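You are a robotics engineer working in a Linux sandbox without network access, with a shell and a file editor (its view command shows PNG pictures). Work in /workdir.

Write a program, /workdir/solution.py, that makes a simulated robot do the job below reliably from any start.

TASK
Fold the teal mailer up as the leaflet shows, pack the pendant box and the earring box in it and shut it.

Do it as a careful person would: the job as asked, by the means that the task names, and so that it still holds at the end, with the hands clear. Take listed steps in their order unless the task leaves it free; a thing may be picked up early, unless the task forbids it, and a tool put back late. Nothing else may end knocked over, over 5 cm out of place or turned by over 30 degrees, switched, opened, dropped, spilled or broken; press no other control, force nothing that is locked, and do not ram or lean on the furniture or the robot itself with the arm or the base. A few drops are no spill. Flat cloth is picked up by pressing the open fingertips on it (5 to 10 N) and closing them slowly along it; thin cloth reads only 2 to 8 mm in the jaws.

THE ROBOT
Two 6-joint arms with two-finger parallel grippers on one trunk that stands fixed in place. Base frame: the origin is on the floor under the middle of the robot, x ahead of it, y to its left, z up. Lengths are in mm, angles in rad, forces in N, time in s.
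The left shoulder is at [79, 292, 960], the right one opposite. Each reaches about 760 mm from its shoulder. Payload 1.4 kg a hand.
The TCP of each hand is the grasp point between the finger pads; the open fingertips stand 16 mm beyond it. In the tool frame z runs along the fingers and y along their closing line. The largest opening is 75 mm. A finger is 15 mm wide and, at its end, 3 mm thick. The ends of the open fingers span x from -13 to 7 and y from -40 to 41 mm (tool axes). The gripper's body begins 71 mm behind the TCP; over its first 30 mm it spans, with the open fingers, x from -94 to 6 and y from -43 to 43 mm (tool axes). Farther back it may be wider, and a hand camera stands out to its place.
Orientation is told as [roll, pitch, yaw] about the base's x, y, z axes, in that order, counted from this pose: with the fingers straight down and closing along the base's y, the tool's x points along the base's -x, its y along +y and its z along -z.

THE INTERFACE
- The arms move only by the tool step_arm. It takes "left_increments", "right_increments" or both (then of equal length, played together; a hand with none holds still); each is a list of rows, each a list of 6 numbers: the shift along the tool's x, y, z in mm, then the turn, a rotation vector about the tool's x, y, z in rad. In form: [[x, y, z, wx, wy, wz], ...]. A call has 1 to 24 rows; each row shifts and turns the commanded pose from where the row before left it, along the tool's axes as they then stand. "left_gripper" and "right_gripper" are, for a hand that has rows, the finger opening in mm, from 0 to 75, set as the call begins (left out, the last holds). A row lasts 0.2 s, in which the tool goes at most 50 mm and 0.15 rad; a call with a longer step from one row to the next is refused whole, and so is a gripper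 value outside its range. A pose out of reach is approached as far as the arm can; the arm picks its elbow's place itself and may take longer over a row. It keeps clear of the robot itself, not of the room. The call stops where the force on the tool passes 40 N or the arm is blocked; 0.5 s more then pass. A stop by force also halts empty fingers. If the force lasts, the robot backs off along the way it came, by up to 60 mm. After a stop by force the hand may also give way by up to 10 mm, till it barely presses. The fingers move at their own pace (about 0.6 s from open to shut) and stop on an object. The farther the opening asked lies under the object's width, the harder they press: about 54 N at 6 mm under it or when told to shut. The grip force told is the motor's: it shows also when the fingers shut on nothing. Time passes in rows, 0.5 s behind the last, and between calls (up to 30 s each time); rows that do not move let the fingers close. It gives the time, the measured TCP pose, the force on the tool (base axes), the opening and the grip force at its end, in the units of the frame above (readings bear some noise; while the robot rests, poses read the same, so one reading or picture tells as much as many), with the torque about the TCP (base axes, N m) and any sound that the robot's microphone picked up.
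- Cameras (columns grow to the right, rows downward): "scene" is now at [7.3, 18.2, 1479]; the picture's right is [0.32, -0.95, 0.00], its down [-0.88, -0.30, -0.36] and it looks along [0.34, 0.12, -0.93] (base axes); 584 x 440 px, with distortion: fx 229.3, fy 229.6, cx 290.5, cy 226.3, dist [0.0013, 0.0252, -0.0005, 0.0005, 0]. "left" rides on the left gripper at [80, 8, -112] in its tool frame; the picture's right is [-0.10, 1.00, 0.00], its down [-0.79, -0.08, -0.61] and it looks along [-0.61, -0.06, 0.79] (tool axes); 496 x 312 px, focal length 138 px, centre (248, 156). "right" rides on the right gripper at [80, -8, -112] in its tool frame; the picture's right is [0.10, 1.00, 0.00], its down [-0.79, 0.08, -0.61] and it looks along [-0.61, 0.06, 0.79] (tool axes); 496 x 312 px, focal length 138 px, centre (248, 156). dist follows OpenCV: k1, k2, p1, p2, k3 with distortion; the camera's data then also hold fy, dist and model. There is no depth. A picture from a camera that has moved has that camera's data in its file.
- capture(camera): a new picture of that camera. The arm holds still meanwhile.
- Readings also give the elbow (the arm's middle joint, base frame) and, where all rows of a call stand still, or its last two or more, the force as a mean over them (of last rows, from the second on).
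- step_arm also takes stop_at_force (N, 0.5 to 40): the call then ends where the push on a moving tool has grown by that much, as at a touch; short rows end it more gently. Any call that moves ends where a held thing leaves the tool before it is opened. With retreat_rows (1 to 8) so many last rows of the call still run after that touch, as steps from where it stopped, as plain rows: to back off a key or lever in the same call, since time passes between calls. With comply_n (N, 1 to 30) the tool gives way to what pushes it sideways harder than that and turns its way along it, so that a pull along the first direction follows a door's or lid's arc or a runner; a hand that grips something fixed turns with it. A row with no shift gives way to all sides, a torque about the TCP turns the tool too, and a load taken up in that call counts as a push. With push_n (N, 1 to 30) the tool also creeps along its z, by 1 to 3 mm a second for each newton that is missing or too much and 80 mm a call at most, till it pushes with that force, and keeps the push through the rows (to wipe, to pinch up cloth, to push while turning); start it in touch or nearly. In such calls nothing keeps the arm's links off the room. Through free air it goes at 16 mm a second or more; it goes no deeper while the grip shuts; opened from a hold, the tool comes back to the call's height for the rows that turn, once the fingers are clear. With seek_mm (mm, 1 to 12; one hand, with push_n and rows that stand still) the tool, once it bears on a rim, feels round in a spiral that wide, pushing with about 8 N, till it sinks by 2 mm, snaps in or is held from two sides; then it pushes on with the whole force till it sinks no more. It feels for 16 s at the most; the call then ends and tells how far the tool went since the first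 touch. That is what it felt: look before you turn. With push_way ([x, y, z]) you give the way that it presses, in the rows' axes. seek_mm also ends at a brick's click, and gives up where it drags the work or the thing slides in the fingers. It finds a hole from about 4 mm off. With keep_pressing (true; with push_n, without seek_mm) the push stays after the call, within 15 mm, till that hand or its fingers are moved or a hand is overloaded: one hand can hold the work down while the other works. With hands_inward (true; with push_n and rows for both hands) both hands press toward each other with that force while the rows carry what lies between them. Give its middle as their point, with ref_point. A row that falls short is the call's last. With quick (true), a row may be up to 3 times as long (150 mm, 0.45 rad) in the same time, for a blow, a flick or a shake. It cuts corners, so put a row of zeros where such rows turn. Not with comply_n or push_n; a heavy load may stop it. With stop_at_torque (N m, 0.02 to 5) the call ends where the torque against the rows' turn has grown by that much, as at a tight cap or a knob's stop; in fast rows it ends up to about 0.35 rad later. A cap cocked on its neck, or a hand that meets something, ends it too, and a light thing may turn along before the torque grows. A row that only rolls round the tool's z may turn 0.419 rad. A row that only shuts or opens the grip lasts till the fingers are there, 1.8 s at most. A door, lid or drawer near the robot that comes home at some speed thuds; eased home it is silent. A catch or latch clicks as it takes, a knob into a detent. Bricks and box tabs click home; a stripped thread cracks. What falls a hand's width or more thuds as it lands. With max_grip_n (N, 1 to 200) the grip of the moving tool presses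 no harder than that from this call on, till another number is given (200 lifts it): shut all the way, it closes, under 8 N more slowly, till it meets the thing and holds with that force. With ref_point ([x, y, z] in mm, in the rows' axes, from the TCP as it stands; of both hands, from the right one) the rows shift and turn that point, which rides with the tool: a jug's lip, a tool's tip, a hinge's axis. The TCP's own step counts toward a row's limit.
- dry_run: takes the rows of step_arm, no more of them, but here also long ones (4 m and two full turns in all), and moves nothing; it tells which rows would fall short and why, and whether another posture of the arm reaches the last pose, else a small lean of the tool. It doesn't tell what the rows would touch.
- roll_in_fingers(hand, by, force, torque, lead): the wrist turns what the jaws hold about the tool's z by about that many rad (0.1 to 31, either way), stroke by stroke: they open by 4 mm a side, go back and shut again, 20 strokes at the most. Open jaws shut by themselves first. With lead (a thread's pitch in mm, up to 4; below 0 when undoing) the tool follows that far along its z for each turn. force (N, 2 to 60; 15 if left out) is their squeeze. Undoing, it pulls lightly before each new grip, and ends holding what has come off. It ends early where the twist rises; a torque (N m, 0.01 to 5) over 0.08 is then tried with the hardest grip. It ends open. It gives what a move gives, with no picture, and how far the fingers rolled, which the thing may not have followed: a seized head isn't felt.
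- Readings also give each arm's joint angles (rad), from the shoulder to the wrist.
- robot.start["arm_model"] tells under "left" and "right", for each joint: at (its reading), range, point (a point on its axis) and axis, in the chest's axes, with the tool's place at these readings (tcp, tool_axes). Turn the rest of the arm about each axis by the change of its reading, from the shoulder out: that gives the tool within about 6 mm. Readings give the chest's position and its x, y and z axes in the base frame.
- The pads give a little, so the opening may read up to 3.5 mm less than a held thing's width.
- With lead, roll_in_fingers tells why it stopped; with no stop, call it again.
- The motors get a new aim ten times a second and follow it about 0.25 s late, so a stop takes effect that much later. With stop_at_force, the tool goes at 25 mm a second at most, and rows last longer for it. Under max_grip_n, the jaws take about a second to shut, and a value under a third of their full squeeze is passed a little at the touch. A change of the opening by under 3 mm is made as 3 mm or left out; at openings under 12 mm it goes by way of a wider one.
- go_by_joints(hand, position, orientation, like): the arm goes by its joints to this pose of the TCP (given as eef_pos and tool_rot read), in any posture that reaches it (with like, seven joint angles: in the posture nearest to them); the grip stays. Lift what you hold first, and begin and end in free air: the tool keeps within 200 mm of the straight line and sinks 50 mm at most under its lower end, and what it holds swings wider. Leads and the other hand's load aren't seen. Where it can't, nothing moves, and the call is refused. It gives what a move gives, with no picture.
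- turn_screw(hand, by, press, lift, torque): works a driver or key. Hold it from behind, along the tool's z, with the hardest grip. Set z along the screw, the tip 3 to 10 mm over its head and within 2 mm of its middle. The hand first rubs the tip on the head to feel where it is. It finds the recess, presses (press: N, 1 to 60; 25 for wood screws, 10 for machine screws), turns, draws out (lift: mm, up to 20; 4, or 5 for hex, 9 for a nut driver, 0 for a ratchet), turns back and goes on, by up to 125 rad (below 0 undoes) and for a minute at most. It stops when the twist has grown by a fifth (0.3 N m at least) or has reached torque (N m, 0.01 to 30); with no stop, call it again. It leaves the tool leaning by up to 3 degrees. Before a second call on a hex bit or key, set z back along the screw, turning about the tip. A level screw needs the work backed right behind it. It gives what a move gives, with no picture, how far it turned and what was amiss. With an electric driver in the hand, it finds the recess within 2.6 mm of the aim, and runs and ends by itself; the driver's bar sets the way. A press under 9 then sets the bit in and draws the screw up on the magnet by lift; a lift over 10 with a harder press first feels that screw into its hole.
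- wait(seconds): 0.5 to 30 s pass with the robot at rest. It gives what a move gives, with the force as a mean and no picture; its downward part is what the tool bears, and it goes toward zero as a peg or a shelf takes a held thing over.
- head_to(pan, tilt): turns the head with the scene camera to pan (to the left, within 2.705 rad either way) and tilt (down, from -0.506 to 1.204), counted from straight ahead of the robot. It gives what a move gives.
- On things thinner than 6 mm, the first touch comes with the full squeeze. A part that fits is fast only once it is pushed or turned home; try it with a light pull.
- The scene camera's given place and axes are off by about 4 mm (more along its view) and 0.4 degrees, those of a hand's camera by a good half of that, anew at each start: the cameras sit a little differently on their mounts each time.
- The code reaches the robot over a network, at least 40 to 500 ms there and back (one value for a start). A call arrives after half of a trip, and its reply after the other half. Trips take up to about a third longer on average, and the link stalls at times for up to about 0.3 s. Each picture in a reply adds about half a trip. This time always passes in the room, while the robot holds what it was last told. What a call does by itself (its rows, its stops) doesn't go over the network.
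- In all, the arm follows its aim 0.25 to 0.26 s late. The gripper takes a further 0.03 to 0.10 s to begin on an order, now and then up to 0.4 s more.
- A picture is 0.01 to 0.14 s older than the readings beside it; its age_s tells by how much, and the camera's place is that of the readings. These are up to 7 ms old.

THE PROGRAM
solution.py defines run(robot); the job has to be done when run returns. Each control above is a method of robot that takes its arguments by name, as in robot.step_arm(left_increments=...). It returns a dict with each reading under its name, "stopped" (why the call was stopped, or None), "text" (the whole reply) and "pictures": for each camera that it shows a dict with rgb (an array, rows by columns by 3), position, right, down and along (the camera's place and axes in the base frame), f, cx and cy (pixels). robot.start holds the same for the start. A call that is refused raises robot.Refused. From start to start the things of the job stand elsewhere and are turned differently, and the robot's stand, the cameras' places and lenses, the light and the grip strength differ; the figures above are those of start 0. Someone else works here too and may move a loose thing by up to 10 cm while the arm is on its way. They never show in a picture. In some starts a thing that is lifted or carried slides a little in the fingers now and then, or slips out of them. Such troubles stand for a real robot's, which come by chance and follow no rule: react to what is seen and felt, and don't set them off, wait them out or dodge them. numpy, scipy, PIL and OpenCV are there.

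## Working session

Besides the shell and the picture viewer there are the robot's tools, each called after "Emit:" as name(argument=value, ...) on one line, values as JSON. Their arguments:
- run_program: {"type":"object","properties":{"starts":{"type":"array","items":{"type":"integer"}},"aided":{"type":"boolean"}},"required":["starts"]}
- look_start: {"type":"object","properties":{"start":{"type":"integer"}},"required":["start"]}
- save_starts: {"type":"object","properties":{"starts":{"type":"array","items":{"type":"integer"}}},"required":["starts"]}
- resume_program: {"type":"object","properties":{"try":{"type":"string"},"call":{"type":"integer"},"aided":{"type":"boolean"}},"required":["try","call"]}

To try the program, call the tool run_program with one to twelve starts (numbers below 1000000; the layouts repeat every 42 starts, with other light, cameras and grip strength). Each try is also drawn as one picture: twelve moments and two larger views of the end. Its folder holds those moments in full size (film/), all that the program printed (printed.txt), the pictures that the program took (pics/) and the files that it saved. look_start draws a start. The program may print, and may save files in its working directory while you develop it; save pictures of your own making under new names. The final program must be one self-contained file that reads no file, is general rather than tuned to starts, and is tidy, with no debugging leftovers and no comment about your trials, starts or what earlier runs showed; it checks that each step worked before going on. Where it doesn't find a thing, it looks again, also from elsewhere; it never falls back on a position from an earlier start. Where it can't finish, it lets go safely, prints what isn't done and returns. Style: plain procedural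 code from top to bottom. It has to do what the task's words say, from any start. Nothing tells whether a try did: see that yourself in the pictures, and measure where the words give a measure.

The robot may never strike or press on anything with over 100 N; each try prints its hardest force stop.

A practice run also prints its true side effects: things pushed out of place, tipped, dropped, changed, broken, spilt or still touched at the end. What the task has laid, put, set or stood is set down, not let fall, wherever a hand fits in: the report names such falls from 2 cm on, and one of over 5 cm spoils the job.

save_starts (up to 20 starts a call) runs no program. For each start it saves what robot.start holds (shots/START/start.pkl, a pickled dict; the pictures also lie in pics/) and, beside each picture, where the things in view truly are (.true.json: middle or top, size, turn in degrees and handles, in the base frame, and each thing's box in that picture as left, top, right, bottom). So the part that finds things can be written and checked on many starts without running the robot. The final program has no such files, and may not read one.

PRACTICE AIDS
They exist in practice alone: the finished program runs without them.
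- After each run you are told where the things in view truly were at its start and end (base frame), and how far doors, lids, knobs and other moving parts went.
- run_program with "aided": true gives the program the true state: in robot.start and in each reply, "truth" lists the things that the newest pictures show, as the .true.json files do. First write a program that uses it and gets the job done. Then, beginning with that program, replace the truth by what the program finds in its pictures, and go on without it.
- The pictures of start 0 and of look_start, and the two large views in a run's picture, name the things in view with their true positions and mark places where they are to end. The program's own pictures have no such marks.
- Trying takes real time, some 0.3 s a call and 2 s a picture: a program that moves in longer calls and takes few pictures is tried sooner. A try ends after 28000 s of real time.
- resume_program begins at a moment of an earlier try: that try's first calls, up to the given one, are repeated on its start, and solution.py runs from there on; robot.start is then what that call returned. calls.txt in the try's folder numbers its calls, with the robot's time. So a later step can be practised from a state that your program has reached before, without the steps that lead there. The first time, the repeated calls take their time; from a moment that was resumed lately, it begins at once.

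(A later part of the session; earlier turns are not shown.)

```bash
cd /workdir && cat main.py motion.py
```

```text
from pack import *


# ---------------------------------------------------------------- the job

# Where both hands get at the flat blank, at the tray and at its lid.
FLAT_PLACE, TRAY_PLACE, LID_PLACE = (395, 45, -69), (420, 45, -78), (435, 50, -79)


class Unfinished(Exception):
    """A part of the job that could not be done."""


def begin(robot):
    S.clear()
    S.update(robot=robot, x=np.r_[380, 70, -45, np.zeros(SIZE - 3)], P=np.diag(DOUBT ** 2), edge=np.array([1.0, 0, 0]),
             things={}, load={}, carried={}, hold={}, lost=set(), seat={}, latched=set())
    note(robot.start)
    S['aim'], S['sent'] = dict(S['q']), dict(S['q'])
    S['trail'], S['bias'] = ({hand: np.zeros(6) for hand in HANDS} for _ in range(2))
    S['goal'] = {hand: (where(hand), np.zeros(6)) for hand in HANDS}
    S['opening'] = {hand: 75.0 for hand in HANDS}


def survey():
    """Find the flat blank and what stands round it, and learn where the hands and their cameras truly are."""
    views, S['things'] = [], {}
    for yaw, y in ((-40, 280), (30, 280), (0, 200), (-70, 330)):
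        for hand in HANDS:
            travel(hand, pose(stance(yaw * SIDE[hand]), [320, y * SIDE[hand], 1040]), 75)
        views += pictures()
        if len(views) > 3:
            S['x'] = locate(views, np.r_[380, 70, -45, np.zeros(SIZE - 3)], np.array([260, 300, 180]))
            S['x'] = fit(views, S['x'], S['P'] + np.diag(WANDER ** 2))[0]
            if find_room(views):
                break
    seen = {hand: [] for hand in HANDS}
    for k, spot in enumerate((60, 0, 90)):
        for hand in HANDS:
            seen[hand].append(overlook(hand, apply(mailer(), [-SIDE[hand] * spot, 30 * SIDE[hand], 0]), 170 - 35 * k, seen[hand]))
        close = pictures()
        for view in close[:2] if k == 0 else ():
            part, S['x'][part], S['P'][np.ix_(part, part)] = seat_camera(view)
        estimate(close)
        report(())
    S['x'][PLAY] = 0
    find_room(views)
    S['surveyed'] = S['matched'].sum() > 0.5 * S['seen'].sum() and all(name in S['things'] for name in ITEMS)


def free_place(target):
    """The place nearest to target at which the mailer lies on the table, clear of other things."""
    def judge(figures):
        shapes = shape(dict(zip(('x', 'y', 'yaw'), figures.T)))
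        pins = inland(apply(mailer(figures), [(125, 0, 0), (-125, 0, 0), (0, -30, 0)])).min(1)
        ends = apply(mailer(figures), [(-265, 0, 8), (265, 0, 8)])
        scoops = np.min([box_distance(ends, *thing) for thing in S['things'].values()], (0, 2)) + 99 * (angle('back wall') < 60)
        free = np.minimum(card_room(shapes), 14) + np.minimum(pins - 40, 0) + 0.5 * np.minimum(scoops - 30, 0)
        return free - 0.2 * np.linalg.norm((figures - target) * [1.3, 1, 5], axis=1)

    return search(np.subtract(target, (70, 90, 15)), np.add(target, (70, 90, 15)), judge, 300, 5, target)[0]


def bring_to(target):
    """Slide the mailer to a good place for the work to come. Tells whether it lay there already."""
    place = free_place(target)
    near = np.linalg.norm((S['x'][:3] - place) * [1, 0.6, 3]) < 25
    if not near:
        slide(place)
    return near


def relocate(judge, target):
    """Slide the mailer to a place round target at which judge gives a clearly better mark. Tells whether there was one."""
    here, mark, best = S['x'][:3].copy(), judge() + 4, None
    for offset in ((0, 0, 0), (0, 0, 12), (-25, 0, 0), (25, 0, 0), (0, 35, 0), (0, -35, 0), (0, 0, -10), (-20, 20, 20)):
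        if mark < 4:
            S['x'][:3] = place = free_place(np.add(target, offset))
            there = judge()
            if there > mark and np.linalg.norm((place - here) * [1, 1, 3]) > 15:
                mark, best = there, place
    S['x'][:3] = here
    if best is not None:
        slide(best)
    return best is not None


def work(hand, make_job, place=TRAY_PLACE):
    """Do a fold; where the hands cannot get at it, slide the mailer to a better place first."""
    if not fold(hand, make_job, 0):
        relocate(lambda: ease(hand, make_job()), place)
        if not fold(hand, make_job, 12):
            raise Trouble('the hands cannot get at the ' + make_job()['panel'])


def lift(name, place=FLAT_PLACE):
    def plan():
        return max((plan_lever(hand, name) for hand in HANDS), key=lambda plan: plan[0])

    mark, hand, figures = plan()
    debug('plan lever', name, mark)
    if mark < 4 and relocate(lambda: plan()[0] - 4, place):
        mark, hand, figures = plan()
    if mark < -12:
        raise Trouble('no hand can get at the ' + name)
    lever(name, hand, figures)


def raise_front():
    if angle('front wall') < 17 and S.setdefault('levered', []).count('front wall') < 3 or angle('front wall') < 12:
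        S['levered'].append('front wall')
        lift('front wall')
    else:
        work('right', front_job, FLAT_PLACE)


def raise_back():
    if angle('back wall') > 30:
        work('left', back_job, FLAT_PLACE)
    elif angle('left lid wing') < 12 and angle('back wall') < 12:
        lift('left lid wing')
    else:
        work('left', scoop_job, FLAT_PLACE)


def flatten(side):
    """A lid wing that stands forward would catch the side wall as it is rolled."""
    S['working'] = [side + ' lid wing']
    stage('flatten the %s lid wing' % side, lambda: angle(side + ' lid wing') < 7, lambda: work(side, lambda: flatten_job(side), FLAT_PLACE), 3, lambda: True)


def fold_ears(side, least):
    def fold_ear(name):
        wall = BLANK[name][0]
        work(side, lambda: upright_job(wall, side) if angle(wall) < 58 else ear_job(name))

    for name in (side + ' back ear', side + ' front ear'):
        set_crease(name, least, lambda: fold_ear(name), 6, 66)


def ears_in(side):
    """Look from above whether both ears of this side stand clear of its wall."""
    ears = [side + ' back ear', side + ' front ear']
    overlook(side, apply(mailer(), [-105 * SIDE[side], 0, 30]), 125)
    look(*ears)
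    return min(map(angle, ears)) >= 66


def roll_side(side):
    """Roll a side wall over the ears; first set right what has sprung back or been knocked."""
    flatten(side)
    if angle(side + ' outer wall') > 36:
        for wall in ('back wall', 'front wall'):
            if angle(wall) < 88 and not rolled(other(side)):
                work(side, lambda: upright_job(wall, side))
        work(side, lambda: bite_job(side))
    elif angle(side + ' outer wall') < 12 and raised(side + ' inner wall') < 9:
        lift(side + ' inner wall', TRAY_PLACE)
    elif ears_in(side):
        work(side, lambda: side_job(side))
    else:
        fold_ears(side, 70)


def fold_flaps(tuck, wings):
    set_crease('tuck flap', tuck, lambda: work('left', tuck_job, LID_PLACE), 4, 38)
    for side in HANDS:
        set_crease(side + ' lid wing', wings, lambda: work(side, lambda: wing_job(side), LID_PLACE), 5, 70)


def shut_lid():
    if angle('lid') > 85:
        for hand in HANDS:
            overlook(hand, apply(mailer(), [-40 * SIDE[hand], 0, 65]), 150)
        look('lid', otherwise=SPRUNG)
        S['shut'] = angle('lid') > 85
    elif angle('lid') > 55 and angle('tuck flap') > 88:
        work('left', home_job)
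    elif angle('lid') > 25:
        work('left', tuck_job, LID_PLACE)
    else:
        fold_flaps(42, 72)
        work('right', shut_job, LID_PLACE)


def back_off(hand):
    """Take a hand off whatever it touches, wherever it has stopped."""
    S['hold'].pop(hand, None)
    T, width = where(hand), S['reply'][hand + '_width']
    if hand not in S['load'] and S['reply'][hand + '_grasp_force'] > 4 and width > 1.5:
        move(hand, T, grip=min(width + 16, 75), max_grip_n=200, rest=1)
    if np.linalg.norm((T - home(hand))[:3, 3]) > 25:
        goal = shift(0, 0, 45) @ T if hand in S['load'] else shift(0, 0, 15) @ T @ shift(0, 0, -35)
        crowded = arm_gap(hand, joints_for(hand, goal), S['q'][other(hand)]) < 5
        try:
            move(hand, shift(0, 45 * SIDE[hand] * crowded) @ goal, speed=30 if crowded else 12)
        except Trouble:
            S['lost'].add(hand)


def recover():
    """After a mishap, take the hands off and see anew how things stand."""
    lost = [name for name, (hand, _) in S['carried'].items() if abs(S['reply'][hand + '_width'] - 2 * ITEMS[name][1] - 1) > 7]
    for name in lost:
        release(name)
    for hand in sorted(HANDS, key=lambda hand: hand in S['hold']):
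        back_off(hand)
    look()
    for hand in HANDS:
        if hand not in S['load']:
            overlook(hand, apply(mailer(), [-60 * SIDE[hand], 30, 40]), 170)
    look(*S['working'])
    for name in lost:
        seek(name, S['things'][name][0][:2, 3], 150)


def stage(what, done, step, tries, enough=None):
    """Repeat a step till it has done its work."""
    for _ in range(tries):
        if done():
            return
        try:
            if S.pop('upset', False):
                recover()
            if not done():
                step()
        except (Trouble, S['robot'].Refused, np.linalg.LinAlgError) as trouble:
            print('While trying to %s: %s.' % (what, trouble))
            S['upset'] = True
    if not (enough or done)():
        raise Unfinished(what)


def set_crease(name, least, step, tries=4, enough=None):
    S['working'] = [name]
    stage('fold the ' + name, lambda: raised(name) >= least, step, tries, lambda: raised(name) >= (enough or least))


def fold_tray():
    S['working'] = []
    stage('slide the blank within reach', lambda: S.get('placed'), lambda: S.update(placed=bring_to(FLAT_PLACE)), 3, lambda: True)
    for name in ('right inner wall', 'left inner wall', 'left lid wing'):
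        set_crease(name, 13, lambda: lift(name), 8, 10)
    for wall, step in (('front wall', raise_front), ('back wall', raise_back)):
        set_crease(wall, 72, step, 14)
        set_crease(wall, 87, step, 2, 72)
    set_crease('front wall', 62, raise_front)
    flatten('left')
    stage('slide the tray within reach', lambda: S.get('turned'), lambda: S.update(turned=bring_to(TRAY_PLACE)), 3, lambda: True)
    for side in HANDS:
        fold_ears(side, 76)
    for side in HANDS:
        S['working'] = [side + ' outer wall']
        stage('roll the %s wall' % side, lambda: rolled(side), lambda: roll_side(side), 10)


def pack_boxes():
    def find_both():
        park('left')
        for name in ITEMS:
            seek(name, S['things'][name][0][:2, 3], 70)
        S['found'] = True

    S['working'] = []
    stage('find the boxes', lambda: S.get('found'), find_both, 3)
    stage('pack the boxes', lambda: not S['carried'] and all(map(in_tray, ITEMS)), pack_step, 20)
    for name in ITEMS:
        S['things'].pop(name, None)


def shut_mailer():
    fold_flaps(46, 80)
    S['working'] = ['lid', 'tuck flap']
    stage('shut the lid', lambda: S.get('shut'), shut_lid, 10)


def withdraw():
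    for name in list(S['carried']):
        put(name)
    for hand in HANDS:
        park(hand)
    S['withdrawn'] = True


def run(robot):
    begin(robot)
    try:
        S['working'] = []
        stage('find the mailer and the boxes', lambda: S.get('surveyed'), survey, 3)
        fold_tray()
        pack_boxes()
        shut_mailer()
        print('The mailer is folded, packed and shut.')
    except Unfinished as what:
        print('Not done: could not %s, nor go on to the steps after it.' % what)
    stage('take the hands clear', lambda: S.get('withdrawn'), withdraw, 4, lambda: True)
from model import *


# ---------------------------------------------------------------- moving

STIFFNESS = np.array([400, 400, 400, 10, 10, 10.0])
FRICTION = np.array([0.12, 0.22, 0.22, 0.55, 0.7, 0.55])  # degrees by which a moving joint trails its aim
RANDOM = np.random.default_rng(0)


class Trouble(Exception):
    """A step that could not be done."""


def note(reply):
    S['reply'] = reply
    S['clicked'] = S.get('clicked') or 'heard: click' in reply['text']
    S['q'] = {hand: inverse(hand, reading(reply, hand)) for hand in HANDS}
    return reply


def where(hand):
    return tip_pose(hand, S['q'][hand])


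def sag(hand, q, load):
    """How far the soft joints have to be aimed past q for the hand to exert a load: force (N) and torque (N mm)."""
    J = jacobian(hand, q, apply(forward(hand, q), [0, 0, TIP]))
    return np.degrees(J @ load / 1000 / STIFFNESS)


def bearing(T, point, force):
    """The load of a force that acts at a point of the hand."""
    return np.r_[force, np.cross(T[:3, :3] @ point, force)]


def drive(paths, speed=40, rest=0, grip=None, **options):
    """Play joint paths, one for each hand in paths, at so many mm a row."""
    paths = {hand: np.vstack([S['aim'][hand], path]) for hand, path in paths.items()}
    count = max(len(path) for path in paths.values())
    paths = {hand: path[np.minimum(np.arange(count), len(path) - 1)] for hand, path in paths.items()}
    fine = np.linspace(0, count - 1, 12 * (count - 1) + 1)
    need = np.zeros(len(fine) - 1)
    speed = np.interp(fine[1:], np.arange(1, count), np.resize(speed, count - 1))

    def at(path, t):
        return np.stack([np.interp(t, np.arange(count), path[:, j]) for j in range(6)], 1)

    for hand, path in paths.items():
        q = at(path, fine)
        T = forward(hand, q)
        step = inv(T[:-1]) @ T[1:]
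        spin = Rotation.from_matrix(step[:, :3, :3]).magnitude()
        need = np.max([need, np.linalg.norm(step[:, :3, 3], axis=1) / speed, spin / np.minimum(0.105, speed / 150),
                       np.abs(np.diff(q, axis=0)).max(1) / 10], 0)
    clock = np.r_[0, np.cumsum(need + 1e-6)]
    t = np.interp(np.linspace(0, clock[-1], int(clock[-1]) + 2), clock, fine)
    t = np.r_[t, [count - 1] * rest]
    aims = {hand: at(path, t) for hand, path in paths.items()}
    for hand in paths if grip is not None else ():
        options[hand + '_gripper'] = S['opening'][hand] = float(grip)
    sent = {hand: [S['sent'][hand]] for hand in paths}
    for hand, q in aims.items():
        for aim, step in zip(q[1:], np.diff(q, axis=0)):
            S['trail'][hand] = np.clip(S['trail'][hand] + 3 * step, -FRICTION, FRICTION)
            sent[hand].append(aim + S['trail'][hand] + S['bias'][hand])
    for first in range(0, len(t) - 1, 24):
        for hand, q in sent.items():
            T = forward(hand, np.array(q[first:first + 25]))
            options[hand + '_increments'] = [untwist(step).tolist() for step in inv(T[:-1]) @ T[1:]]
        reply = note(S['robot'].step_arm(**options))
        for hand, q in sent.items():
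            S['aim'][hand], S['sent'][hand] = aims[hand][first:first + 25][-1], q[first:first + 25][-1]
        short = re.search(r'(?:as far as the arm can:|stopped in) row (\d+)', reply['text'])
        if reply['stopped'] or short:
            row = first + (int(short[1]) if short else 1)
            rest = {hand: aims[hand][min(row, len(t) - 1):] if hand in aims else S['aim'][hand] for hand in HANDS}
            for hand in HANDS if reply['stopped'] else aims:
                S['lost'].add(hand)
                S['aim'][hand] = S['sent'][hand] = S['q'][hand] if reply['stopped'] else sent[hand][row - 1]
            debug('stopped:', reply['stopped'], [l for l in reply['text'].split('\n') if 'reach' in l], reply['left_force'], reply['right_force'])
            if 'held thing' in str(reply['stopped']) and not S['load']:
                return drive(rest, speed.min())
            S['goal'].update({hand: (where(hand), np.zeros(6)) for hand in HANDS})
            raise Trouble('a hand met something' if reply['stopped'] else 'a pose was out of reach')


def recall(hand):
    """After a stop, tell a hand in free air anew where it is."""
    if hand in S['lost']:
        T = forward(hand, S['q'][hand])
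        S['aim'][hand] = S['sent'][hand] = S['q'][hand]
        S['goal'][hand] = where(hand), np.zeros(6)
        note(S['robot'].go_by_joints(hand=hand, position=T[:3, 3].tolist(),
                                     orientation=Rotation.from_matrix((T @ DOWN)[:3, :3]).as_euler('xyz').tolist()))
        S['lost'].remove(hand)


def between(A, B, count):
    spin = untwist(inv(A) @ B)[3:]
    return np.array([pose(A @ twist([0, 0, 0, *spin * t]), A[:3, 3] + t * (B - A)[:3, 3]) for t in np.linspace(0, 1, count + 1)[1:]])


def aim_along(hand, poses, forces=None):
    """Joint aims that take the fingertips straight through these poses, pressing with these forces."""
    poses = np.reshape(poses, (-1, 4, 4))
    loads = np.zeros((len(poses), 6))
    if forces is not None:
        loads[:, :np.shape(forces)[-1]] = forces
    last, last_force = S['goal'][hand]
    path = []
    for T, force in zip(poses, loads):
        for k, P in enumerate(between(last, T, 4)):
            q = joints_for(hand, P)
            path.append(np.clip(q + sag(hand, q, last_force + (force - last_force) * (k + 1) / 4), LOW + [1, 1, -12, 1, 1, 1], HIGH - 1))
        last, last_force = T, force
    S['goal'][hand] = last, last_force


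def move(hand, poses, forces=None, **options):
    drive({hand: aim_along(hand, poses, forces)}, **options)


def settle(hand, goal, within=1.5, tries=2, **options):
    """Go to a pose in free air and learn what the joints fall short by."""
    move(hand, goal, speed=20, **options)
    for _ in range(tries):
        if np.linalg.norm((goal - where(hand))[:3, 3]) > within:
            S['bias'][hand] = np.clip(S['bias'][hand] + 0.6 * (S['aim'][hand] - S['q'][hand]), -2 * FRICTION - 0.2, 2 * FRICTION + 0.2)
            move(hand, goal)


def route(hand, goal, opening):
    """A joint path to goal that keeps clear of everything: two trees are grown from its ends till they meet."""
    ends = np.clip([joints_for(hand, S['goal'][hand][0]), goal], LOW + 1, HIGH - 1)
    tips = tip_pose(hand, ends)

    def free(q):
        return np.minimum(room(hand, q[:, None], opening), arm_gap(hand, q, S['q'][other(hand)]))

    def line(a, b):
        return np.linspace(a, b, int(np.abs(b - a).max() / 1.5) + 3)[1:]

    def reach(a, b):
        """The part of the straight way from a to b that is clear, and whether that is all of it."""
        path = line(a, b)
        for first in range(0, len(path), 12):
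            q = path[first:first + 12]
            gone = np.linalg.norm(tip_pose(hand, q)[:, None, :3, 3] - tips[:, :3, 3], axis=2)
            clear = free(q) > np.minimum((start_room - 2 + 0.15 * gone).min(1), 22)
            if not clear.all():
                return path[:max(first + clear.argmin() - 1, 0)], False
        return path, True

    def branch(tree, node):
        return branch(tree, tree[node][1]) + [tree[node][0]] if node else [tree[0][0]]

    start_room = free(ends)
    if start_room[1] < -8:
        raise Trouble('no room for the %s hand at its goal' % hand)
    trees = [[(q, 0)] for q in ends]
    for attempt in range(1200):
        side = attempt % 2
        tree, far = trees[side], trees[1 - side]
        node = RANDOM.integers(len(tree))
        if attempt < 2:
            target = tree[0][0]
        elif RANDOM.random() < 0.7:
            T = tip_pose(hand, tree[node][0])
            target = joints_for(hand, shift(*RANDOM.normal([0, 0, 50], 45)) @ T @ shift(0, 0, -RANDOM.uniform(0, 80)))
        else:
            target = tree[node][0] + RANDOM.normal(0, 25, 6)
        grown = reach(tree[node][0], np.clip(target, LOW, HIGH))[0]
        if len(grown):
            tree.append((grown[-1], node))
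            nearest = np.argmin([np.abs(q - grown[-1]).max() for q, _ in far])
            if reach(grown[-1], far[nearest][0])[1]:
                way = branch(tree, len(tree) - 1) + branch(far, nearest)[::-1]
                way = way[::-1] if side else way
                break
    else:
        raise Trouble('no free way for the %s hand' % hand)
    path = np.vstack([way[0]] + [line(a, b) for a, b in zip(way, way[1:])])
    for _ in range(40 * (attempt > 1)):
        i, j = sorted(RANDOM.integers(len(path), size=2))
        if j > i + 4 and reach(path[i], path[j])[1]:
            path = np.vstack([path[:i + 1], line(path[i], path[j]), path[j + 1:]])
    return path


def travel(hand, goal, grip=None):
    opening = S['opening'][hand] if grip is None else grip
    recall(hand)
    S['x'][ARM[hand] + 15:ARM[hand] + 21] = 0
    path = route(hand, joints_for(hand, goal), opening)
    S['goal'][hand] = goal, np.zeros(6)
    drive({hand: path}, speed=np.clip(0.7 * room(hand, path[:, None], opening), 10, 40), grip=grip)


def stance(yaw, toward=0.0, lean=0.0):
    """A hand pointing down, its back toward yaw, its wrist leaning by lean toward that direction."""
    return turn(2, toward) @ turn(1, lean) @ turn(2, np.subtract(yaw, toward)) @ DOWN


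def stances(count, lean=60):
    return stance(RANDOM.uniform(-180, 180, count), RANDOM.uniform(-180, 180, count), lean * np.sqrt(RANDOM.uniform(0, 1, count)))


def rate(hand, paths, opening, shapes=None, cost=0.0, beside=None, touching=NAMES, smooth=True):
    """Marks for candidate paths (N, K, 4, 4): free room in mm, less their cost. beside holds the other arm's joints meanwhile."""
    q = joints_for(hand, paths)
    inside = np.minimum(q - LOW, HIGH - q).min((1, 2))
    cost = cost + smooth * np.maximum(np.abs(np.diff(q, axis=1)).max((1, 2), initial=0) - 60, 0) + 0.15 * np.maximum(56 - q[..., 2].min(1), 0)
    low = np.minimum(apply(paths, [[-87, -35, -98], [-87, 35, -98], [92, 0, -132]])[..., 2].min((1, 2)) - TABLE - 25, 0)
    good = np.argsort(0.2 * cost - np.minimum(2.5 * inside, 8) - low)[:450]
    parts = np.array_split(good, len(good) // 40 + 1)
    free = np.concatenate([room(hand, q[part], opening, shapes, touching) for part in parts])
    marks = np.full(len(paths), -9999.0)
    marks[good] = np.minimum(free, 14) + 0.03 * np.minimum(inside[good], 25) - cost[good] + 2 * np.minimum(free - 5, 0)
    if beside is not None:
        gap = np.concatenate([arm_gap(hand, q[part], beside).min(-1) for part in parts])
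        marks[good] += 0.2 * np.minimum(gap - 35, 0) + 2 * np.minimum(gap - 12, 0)
    return marks


def search(low, high, judge, count=1500, rounds=8, seed=None):
    """The best figures between low and high, and their mark: good ones that differ are varied in the next round."""
    width = np.subtract(high, low) + 1e-9
    figures = RANDOM.uniform(low, high, (count, len(low)))
    if seed is not None:
        figures[0] = seed
    for k in range(rounds):
        marks = judge(figures)
        best = []
        for n in np.argsort(-marks):
            if len(best) < 14 and all(np.abs((figures[n] - figures[best]) / width).max(1) > 0.3 * max(1 - 1.6 * k / rounds, 0)):
                best.append(n)
        parents = figures[np.resize(best, 140)]
        spread = 0.1 * 0.15 ** (k / rounds) * width * (RANDOM.random(parents.shape) < 0.6)
        figures, mark = np.clip(np.vstack([figures[best], parents + RANDOM.normal(0, 1, spread.shape) * spread]), low, high), marks[best[0]]
    return figures[0], mark
```

```bash
cd /workdir && sed -n 1,430p ops.py
```

```text
from things import *


# ---------------------------------------------------------------- holding and sliding the card

FINGERTIP = np.array([(x, y, 0) for x in (-6, 6) for y in (-2.6, 2.6)])
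ELASTIC = 14.5  # degrees that a crease bends before it takes a set
SIDE_WALLS = family('left outer wall') + family('right outer wall') + [name for name in NAMES if 'ear' in name]
STRIP = {'left': ((-150, -30), (-106, 30)), 'right': ((106, -30), (150, 30))}
CLAMP, PROP, ANYWHERE = ((-90, -55), (90, -48)), ((-90, 52), (90, 70)), ((-150, -105), (150, 205))
PIN, FORK_OPEN = 44, 32  # the openings of fingers that pin the card, and that slip over its edge
SET = 0.625  # the share of a further bend that stays


def short(n): return ''.join(w[0] for w in n.split())


def look(*loose, by=HANDS, otherwise=None):
    estimate(pictures((*by, 'scene')), loose, otherwise)
    report(loose)


def look_again(hand):
    """With a hand about to touch the card: correct the estimate, and make sure that the card is still where it was."""
    before = S['x'][:3].copy()
    look(by=[hand])
    if np.linalg.norm((S['x'][:3] - before) * [1, 1, 2]) > 25:
        raise Trouble('the mailer has been moved')


def lead(R, direction):
    """How far the fingertips stand out from their middle in this direction."""
    return (FINGERTIP @ np.swapaxes(R[..., :3, :3], -1, -2) * np.asarray(direction)[..., None, :]).sum(-1).max(-1)


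def set_after(bent):
    """Where a crease comes to rest after it was bent so far."""
    return SET * (bent - ELASTIC)


def pause(seconds):
    drive({hand: S['aim'][hand] for hand in HANDS}, rest=int(5 * seconds))


def home(hand):
    return pose(stance(-35 * SIDE[hand]), [300, 320 * SIDE[hand], 970])


def let_go(hand):
    """Take a holding hand off the card."""
    if S['hold'].pop(hand, None) is not None:
        clamped = S['opening'][hand] == 0
        move(hand, S['goal'][hand][0], speed=20, grip=24 if clamped else None, max_grip_n=200)
        move(hand, shift(0, 0, 14) @ S['goal'][hand][0] @ shift(0, 0, -35 if clamped else -20), speed=25)


def park(hand):
    let_go(hand)
    if np.linalg.norm((S['goal'][hand][0] - home(hand))[:3, 3]) > 5:
        travel(hand, home(hand))


def approach(hand, path, opening):
    """Bring a hand to the start of a path; the other goes home if it is idle and stands in the way."""
    let_go(hand)
    if other(hand) not in S['hold'] and arm_gap(hand, joints_for(hand, path), S['q'][other(hand)]).min() < 30:
        park(other(hand))
    travel(hand, path[0], opening)


def overlook(hand, point, away=130, unlike=()):
    """Point the open hand at a place, in a stance unlike those given."""
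    R = stances(2500, 50)
    paths = pose(R, point - away * R[:, :3, 2])[:, None]
    cost = sum((3 * np.exp(np.trace(T[:3, :3].T @ R[:, :3, :3], axis1=1, axis2=2) - 2) for T in unlike), 2 * R[:, 2, 2])
    approach(hand, paths[rate(hand, paths, 75, None, cost, S['q'][other(hand)], ()).argmax()], 75)
    return where(hand)


def lying():
    """The panels that lie flat on the table."""
    return [name for name, frame in zip(NAMES, panels(shape({'tilt': 0}))) if frame[2, 2] > 0.996 and frame[2, 3] < TABLE + 8]


def rolled(side):
    return side in S['latched']


def pin_paths(contacts, shapes):
    """The half open fingers come down to these poses in the mailer's frame and stay there through these shapes."""
    contact = mailer(shapes) @ contacts[:, None]
    return np.concatenate([shift(0, 0, 14) @ contact[:, :1] @ shift(0, 0, -15), contact], 1)


def plan_pin(hand, spots, shapes, beside=None, apart=None, loads=None):
    """The best way to pin the card within spots (low, high), clear of these shapes and of the other arm's joints meanwhile.
    loads are places and forces in the mailer's frame that are not to turn it."""
    shapes, flat = np.vstack([shape(), shapes]), lying()
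    beside = None if beside is None else np.vstack([beside[:1], beside[:1], beside])

    def contacts(figures):
        R = stance(figures[:, 0], figures[:, 0], figures[:, 1])
        return pose(R, np.c_[figures[:, 2:], 2 * CARD + lead(R, [0, 0, -1])])

    def judge(figures):
        paths, spot = pin_paths(contacts(figures), shapes), np.c_[figures[:, 2:], 0 * figures[:, 0]]
        tips = apply(contacts(figures), [[0, -PIN / 2, 0], [0, PIN / 2, 0]])
        inside = np.max([depth_in(name, apply(inv(FLAT[INDEX[name]]), tips)) for name in flat], 0).min(1)
        cost = 0.05 * np.abs(figures[:, 1]) + 0.15 * np.maximum(np.abs(figures[:, 1]) - 30, 0) + np.maximum(11 - inside, 0)
        cost += np.maximum(20 + PIN / 2 - inland(paths[..., :3, 3]).min(1), 0)
        if apart is None:
            cost += 0.03 * np.abs(figures[:, 2:] - np.mean(spots, 0)).sum(1)
        else:
            cost += 0.15 * np.maximum(200 - np.linalg.norm(figures[:, 2:] - apart, axis=1), 0)
        if loads is not None:
            cost += 0.03 * np.maximum(np.abs(np.cross(loads[0] - spot[:, None], loads[1])[..., 2]).max(1) - 240, 0)
        return rate(hand, paths, PIN, np.vstack([shape(), shapes]), cost, beside, flat)

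    figures, mark = search([-220, -50, *spots[0]], [220, 50, *spots[1]], judge, 800, 6)
    return mark, contacts(figures[None])[0]


def bed(hand, contact, force):
    """Press both fingertips down at this pose. Gives the pose at the height and slant at which they truly bear."""
    for asked in (min(force, 9), force, force):
        move(hand, contact, [0, 0, -asked], speed=6)
        felt = where(hand)
        slant = unit(np.cross(contact[:3, 1], [0, 0, 1])) * (felt[2, 1] - contact[2, 1])
        contact = pose(twist([0, 0, 0, *slant]) @ contact, apply(contact, [0, 0, (inv(contact) @ felt)[2, 3] - 0.04 * asked]))
    return contact


def pin(hand, place, force):
    """Pin the card with two fingertips at this pose in its frame."""
    approach(hand, pin_paths(place[None], shape()[None])[0], PIN)
    look_again(hand)
    contact = mailer() @ place
    settle(hand, shift(0, 0, 6) @ contact, tries=1)
    move(hand, contact, speed=6)
    felt = bed(hand, contact, force)
    move(hand, felt, [0, 0, -force], speed=6)
    debug('pin', hand, described(where(hand)), S['reply'][hand + '_force'], 'dz %.1f roll %.1f' % (felt[2, 3] - contact[2, 3], 57 * (felt[2, 1] - contact[2, 1])))
    S['hold'][hand] = place
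    S['x'][19:22] = 0


def plan_clamp(hand, shapes, beside=None):
    """The best way to take the front wall between the fingers, clear of these shapes and of the other arm's joints meanwhile."""
    shapes = np.vstack([shape(), shape(), shapes])
    beside = None if beside is None else np.vstack([beside[:1], beside[:1], beside])

    def contacts(figures):
        way, slant, along = figures.T
        local = shift(63, along) @ turn(2, slant) @ shift(-30) @ turn(1, -90) @ turn(2, 90 * np.sign(way))
        return inv(mailer()) @ panel('front wall') @ local

    def judge(figures):
        paths = mailer(shapes) @ contacts(figures)[:, None]
        paths[:, 0] = paths[:, 0] @ shift(0, 0, -48)
        cost = 0.03 * np.abs(figures[:, 1]) + 0.3 * np.maximum(26 - np.abs(figures[:, 2]), 0) + 0.02 * (65 + SIDE[hand] * figures[:, 2])
        return rate(hand, paths, 24, shapes, cost, beside, ['front wall'])

    figures, mark = search([-1, -45, -65], [1, 45, 65], judge, 200, 4)
    return mark, contacts(figures[None])[0]


def clamp(hand, place):
    """Hold the tray by its front wall."""
    approach(hand, np.array([mailer() @ place @ shift(0, 0, -48), mailer() @ place]), 24)
    look_again(hand)
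    contact = mailer() @ place
    settle(hand, contact @ shift(0, 0, -40))
    move(hand, contact, speed=10)
    move(hand, contact, grip=0, max_grip_n=40, rest=5)
    S['hold'][hand] = place
    debug('clamp', hand, described(where(hand)), S['reply'][hand + '_force'], S['reply'][hand + '_width'], S['reply'][hand + '_grasp_force'])
    if not 0.8 < S['reply'][hand + '_width'] < 6:
        raise Trouble('the %s hand missed the front wall' % hand)


def plan_prop(hand, shapes, beside=None):
    """The best way to set the shut fingers behind the back wall, clear of these shapes and of the other arm's joints meanwhile."""
    job = dict(panel='back wall', bends={'tilt': np.zeros(2)})
    shapes = np.vstack([shape(), shapes])
    beside = None if beside is None else np.vstack([beside[:1], beside])

    def contacts(figures):
        return push_paths(job, np.c_[figures[:, :3], np.zeros((len(figures), 7)), figures[:, 3:]])

    def judge(figures):
        paths, flank = contacts(figures)
        cost = 0.6 * np.maximum(flank.max(1) - 2, 0) + 0.1 * np.abs(figures[:, 3]) + 0.1 * (102 - figures[:, 4])
        return rate(hand, paths[:, np.minimum(np.arange(len(shapes)), 1)], 0, shapes, cost, beside, ['back wall'])

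    figures, mark = search([-180, -180, 0, -55, 75], [180, 180, 80, 55, 102], judge, 1500, 8)
    return mark, inv(mailer()) @ contacts(figures[None])[0][0, 1]


def prop(hand, place):
    """Keep the tray from sliding backward."""
    approach(hand, np.array([mailer() @ shift(0, 14) @ place, mailer() @ place]), 0)
    look_again(hand)
    settle(hand, mailer() @ shift(0, 8) @ place)
    move(hand, mailer() @ shift(0, -2) @ place, speed=5)
    S['hold'][hand] = place
    debug('prop', hand, described(where(hand)))


HOLDS = {CLAMP: (plan_clamp, clamp), PROP: (plan_prop, prop)}


def still_holds(hand, places, shapes):
    """Whether this hand already holds the mailer in one of these places, clear of these shapes."""
    if hand not in S['hold']:
        return False
    spot, q = S['hold'][hand][:2, 3], joints_for(hand, mailer(shapes) @ S['hold'][hand])
    there = any((np.abs(np.clip(spot, *spots) - spot) < 8).all() for spots in places)
    return there and room(hand, q, S['opening'][hand], shapes, NAMES) > 2


def toward(target, count=5, start=None):
    x = np.linspace(S['x'][:3] if start is None else start, target, count, axis=-2)
    return shape({'x': x[..., 0], 'y': x[..., 1], 'yaw': x[..., 2]})


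def way_to(target):
    """A place to pass on the way to target (x, y, yaw), such that the card keeps off other things."""
    def judge(vias):
        runs = np.concatenate([toward(vias), toward(target, start=vias)], 1)
        gone = np.cumsum(np.linalg.norm(np.diff(runs[..., :3], axis=1) * [1, 1, 3], axis=2), 1)
        rooms = card_room(runs)
        wanted = np.minimum(rooms[:, :1] + 0.25 * gone, rooms[:, -1:] + 0.25 * (gone[:, -1:] - gone))
        return np.minimum((rooms[:, 1:] - np.minimum(wanted, 35)).min(1), 0) - 0.05 * gone[:, -1]

    ends = np.array([S['x'][:3], target])
    return search(ends.min(0) - [70, 70, 15], ends.max(0) + [70, 70, 15], judge, 200, 4, ends.mean(0))


def resting(hand):
    """The pose aimed at, moved sideways to where the hand has come to rest."""
    return pose(S['goal'][hand][0], [*where(hand)[:2, 3], S['goal'][hand][0][2, 3]])


def haul(target):
    """Draw the tray to another place (x, y, yaw) by its front wall."""
    mark, place, hand = max(((*plan_clamp(hand, toward(target)), hand) for hand in HANDS), key=lambda plan: plan[0])
    if mark < -12:
        raise Trouble('no hand can draw the tray')
    park(other(hand))
    clamp(hand, place)
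    move(hand, mailer(toward(target)) @ place, speed=10)
    S['x'][:3] = target
    look('x', 'y', 'yaw')


def slide(target, weight=9):
    """Slide the card to another place (x, y, yaw) under both hands."""
    if S['latched']:
        return haul(target)
    via, free = way_to(target)
    run = np.vstack([toward(via, 3), toward(target, 3, via)[1:]])
    first, right = plan_pin('right', ANYWHERE, run, apart=(-70, 40))
    second, left = plan_pin('left', ANYWHERE, run, joints_for('right', pin_paths(right[None], run)[0, 1:]), right[:2, 3])
    debug('slide', target, via, free, first, second)
    if min(first, second) < -12:
        raise Trouble('the hands cannot slide the mailer')
    let_go('left')
    pin('right', right, weight)
    pin('left', left, weight)
    for place in (via, target, target, target):
        run = toward(place, 7)
        tracks = {hand: mailer(run) @ inv(mailer()) @ resting(hand) for hand in HANDS}
        q = {hand: joints_for(hand, tracks[hand]) for hand in HANDS}
        spare = np.min([arm_gap('left', q['left'], q['right']) - 8, *[np.minimum(q[hand] - LOW, HIGH - q[hand]).min(1) - 2 for hand in HANDS]], 0)
        count = np.cumprod(spare >= min(spare[0], 0)).sum()
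        if count < 2:
            break
        pulls = {hand: 0.4 * weight * unit(np.gradient(tracks[hand][:count, :3, 3], axis=0)) - [0, 0, weight] for hand in HANDS}
        drive({hand: aim_along(hand, tracks[hand][:count], pulls[hand]) for hand in HANDS}, speed=14)
        S['x'][:3] = run[count - 1, :3]
        look('x', 'y', 'yaw')
        if np.linalg.norm((S['x'][:3] - target) * [1, 1, 3]) < 15:
            break
    for hand in HANDS:
        move(hand, resting(hand), [0, 0, -weight], speed=8)
    for hand in HANDS:
        let_go(hand)


# ---------------------------------------------------------------- lifting a flat flap

# For each flap that is lifted by a lever: how far out its edge lies, and the stretches of that edge where it may be gripped.
EDGES = {'front wall': (62.5, [(-74, -26), (26, 74)]), 'left lid wing': (54, [(-11, -4)]),
         'left inner wall': (67.7, [(-36, -27), (27, 36)]), 'right inner wall': (67.7, [(-36, -27), (27, 36)])}


def raised(name):
    """The angle of a flap; a wall top and its inner wall count as one."""
    return angle(name) + (angle(name.replace('inner wall', 'wall top')) if 'inner' in name else 0)


def lever_paths(name, figures):
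    """The open hand comes down astride a flap and rolls over its inner fingertip. Gives the paths and the flap's angles."""
    length, stretches = EDGES[name]
    hinged = name.replace('inner wall', 'wall top')
    F, first, span = panel(hinged, shape({hinged: 0, 'tilt': 0})), max(raised(name), 0), min(length + 13, 74)
    along, way, pitch, late, to = figures.T
    along, way = np.interp(along, np.sort(np.r_[0:len(stretches), 1:len(stretches) + 1]), np.ravel(stretches)), np.sign(way)
    bent = np.radians(np.linspace(first, to, 7, axis=1))
    x, z = length * np.cos(bent) + CARD * np.sin(bent) + span - length, length * np.sin(bent) - CARD * np.cos(bent) - CARD
    deep = z[:, :1] + 2 * CARD
    width = np.sqrt(x * x + z * z - deep * deep)
    roll = np.degrees(np.arctan2(z, x) - np.arctan2(deep, width))
    pitch = pitch[:, None] + (late - pitch)[:, None] * np.linspace(0, 1, 7) ** 2
    inner = F @ shift(length - span, along[:, None], CARD + 6 * np.abs(np.sin(np.radians(pitch))))
    arc = inner @ turn(1, -roll) @ shift(width / 2) @ turn(0, pitch) @ stance(90 * way)[:, None]
    outer = shift(0, -way * span / 2, 0)
    touch = arc[:, 0] @ outer @ turn(0, -4 * way) @ inv(outer)
    landing = shift(*(7 * F[:3, 0])) @ touch
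    return np.concatenate([np.stack([shift(0, 0, 25) @ landing, landing, touch], 1), arc], 1), outer[:, :3, 3], np.degrees(bent)


def plan_lever(hand, name):
    first = max(raised(name), 0)
    most = 50 if first < 6 else 60

    def judge(figures):
        paths, outer, bent = lever_paths(name, figures)
        along, way, pitch, late, to = figures.T
        cost = 0.3 * np.abs(pitch) + 0.1 * np.abs(late) + 0.3 * (most - to) + np.abs(along % 1 - 0.5)
        cost += np.maximum(14 - inland((paths[:, 1] @ shift(*outer.T))[:, :3, 3]), 0)
        shapes = shape({name: bent[np.argmax(to), [0, 0, 0, *range(7)]] - first + angle(name), 'tilt': 0})
        return rate(hand, paths, 2 * abs(outer[0, 1]) + 1, shapes, cost)

    figures, mark = search((0, -1, -6, -30, min(first + 30, 50)), (len(EDGES[name][1]), 1, 6, 30, most), judge, 300, 5)
    return mark, hand, figures


def lever(name, hand, figures, weight=22):
    """Lift a flat flap with one hand: one fingertip pins the card down inside the crease,
    the other grips the flap's edge, and the hand rolls over the first."""
    path, outer, bent = (part[0] for part in lever_paths(name, figures[None]))
    span, down = 2 * abs(outer[1]), np.array([0, 0, -weight])
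    approach(hand, path, span + 1)
    look_again(hand)
    path, outer, bent = (part[0] for part in lever_paths(name, figures[None]))
    above, landing, touch, arc = *path[:3], path[3:]
    inward = unit((touch - landing)[:3, 3])
    settle(hand, shift(0, 0, 7) @ landing)
    move(hand, shift(0, 0, -5) @ landing, speed=4)
    level = shift(0, 0, apply(where(hand) - landing, outer)[2] + 0.6)
    move(hand, [level @ landing, shift(*(3 * inward)) @ level @ touch], speed=4)
    off = (where(hand) - level @ touch)[:3, 3]
    felt = bed(hand, shift(*off[:2]) @ level @ arc[0], weight)
    slant = 57 * (felt[2, 1] - arc[0][2, 1]) * np.sign(outer[1])
    risen = apply(felt - level @ landing, outer)[2]
    arc = felt @ inv(arc[0]) @ arc
    for grip in EDGES[name][0] - 7 * ('inner' in name) + np.array([3.5, 0.4, -2.7]):
        move(hand, arc[0], bearing(arc[0], -0.7 * outer, down), grip=grip, max_grip_n=20, speed=3)
        if S['reply'][hand + '_grasp_force'] > 7:
            break
    widths = [S['reply'][hand + '_width'], S['reply'][hand + '_grasp_force']]
    loads = np.array([bearing(T, -outer, share * down + inward) for T, share in zip(arc, (1, 1, 1, 1, 0.9, 0.75, 0.6))])
    for part in (slice(1, 4), slice(4, 7)):
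        move(hand, arc[part], loads[part], speed=6)
        widths += [S['reply'][hand + '_width'], S['reply'][hand + '_grasp_force']]
    debug('lever', hand, short(name), 'to%d level %.1f slant %.1f risen %.1f' % (bent[-1], level[2, 3], slant, risen), off @ mailer()[:3, :3], np.array(widths))
    move(hand, shift(0, 0, 5) @ arc[-1], grip=span + 1, max_grip_n=200, speed=12)
    move(hand, shift(0, 0, 20) @ arc[-1] @ shift(0, 0, -25), speed=20)
    rest = max(set_after(bent[-1] - 4), bent[0])
    S['x'][SLOT[name]] += rest - bent[0]
    look(name, by=[hand])


# ---------------------------------------------------------------- bending creases by pushing
# A job tells the panel to push, the spots on the flat blank where to push it and where to pin the mailer meanwhile,
# the run of the creases' angles (the first is the one to be set) and the force that they take.

def spun(R, vectors):
    """Stances turned about the room's axes by rotation vectors in degrees."""
    turns = Rotation.from_rotvec(np.radians(vectors).reshape(-1, 3)).as_matrix().reshape(vectors.shape[:-1] + (3, 3))
    return pose(turns @ R[..., :3, :3], np.zeros(3))


def faces(job):
    """The frames of a job's panel through its shapes, with z the way that it is pushed."""
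    return panel(job['panel'], shape(job['bends'])) @ turn(0, 180 * job.get('backward', 0))


def push_paths(job, figures):
    """Paths that lead the shut fingers against a panel's face through the job's shapes, from a place clear of it.
    Also gives how much nearer than their tips the fingers come to the panel farther back."""
    name, f, frames = job['panel'], figures[:, None], faces(job)
    t = np.linspace(0, 1, len(frames))[:, None]
    spin = np.degrees(Rotation.from_matrix(frames[1:, :3, :3] @ np.swapaxes(frames[:-1, :3, :3], 1, 2)).as_rotvec())
    spin = np.cumsum(np.vstack([np.zeros(3), spin]), 0)
    R = spun(stance(f[..., 0], f[..., 1], f[..., 2]), f[..., 3:4] * spin + f[..., 4:7] * t + f[..., 7:10] * 4 * t * (1 - t))
    spots = f[..., 10:12] + np.minimum(job.get('soon', 1) * t, 1) * job.get('inward', (0, 0))
    spots = apply(inv(FLAT[INDEX[name]]), np.concatenate([spots, 0 * spots[..., :1]], -1))
    local = inv(frames) @ pose(R, (frames @ shift(spots[..., 0], spots[..., 1]))[..., :3, 3])
    balls = hand_balls(0)[:42]
    centres = apply(local, balls[:, :3])
    outside = np.maximum(-depth_in(name, centres), 0) * (np.arange(len(balls)) >= 6) * (not job.get('wide'))
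    depth = np.where(outside < balls[:, 3], centres[..., 2] + CARD + np.sqrt(np.maximum(balls[:, 3] ** 2 - outside ** 2, 0)), 0)
    paths = frames @ shift(0, 0, -depth.max(-1)) @ local
    entry = mailer()[:3, :3] @ job['entry'] if 'entry' in job else -12 * frames[0, :3, 2]
    paths = np.concatenate([shift(*entry) @ paths[:, :1], paths], 1)
    sunk = np.maximum(TABLE + 1 - 3 * paths[..., 2, 2] + lead(paths, [0, 0, -1]) - paths[..., 2, 3], 0)
    paths[..., 2, 3] += sunk
    return paths, np.maximum((depth - 0.1 * balls[:, 2]).max(-1) - depth[..., :6].max(-1), sunk[:, 1:])


def push_forces(job):
    """The forces along a push: against the panel, and along it toward its crease."""
    frames = faces(job)
    step = np.arange(len(frames))[:, None]
    normal, inward = (np.reshape(job.get(key, 0), (-1, 1)) for key in ('force', 'snug'))
    return normal * frames[:, :3, 2] * (step > 0) - inward * frames[:, :3, 0]


def plan_push(hand, job, beside=None, seed=None):
    """The best way for the shut fingers to do a job: its mark, its figures and its path through the job's shapes."""
    shapes = np.vstack([shape({'tilt': 0}), shape(job['bends'])])
    low, high = np.sort(job['spots'], 0)

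    def judge(figures):
        paths, flank = push_paths(job, figures)
        cost = 0.6 * np.maximum(flank.max(1) - job.get('flank', 6), 0) + 0.01 * np.abs(figures[:, 4:10]).sum(1)
        cost += 0.03 * np.abs(figures[:, 10:] - (low + high) / 2).sum(1)
        if 'leaning' in job:  # fingers that lean the other way slide off the sloping wall
```

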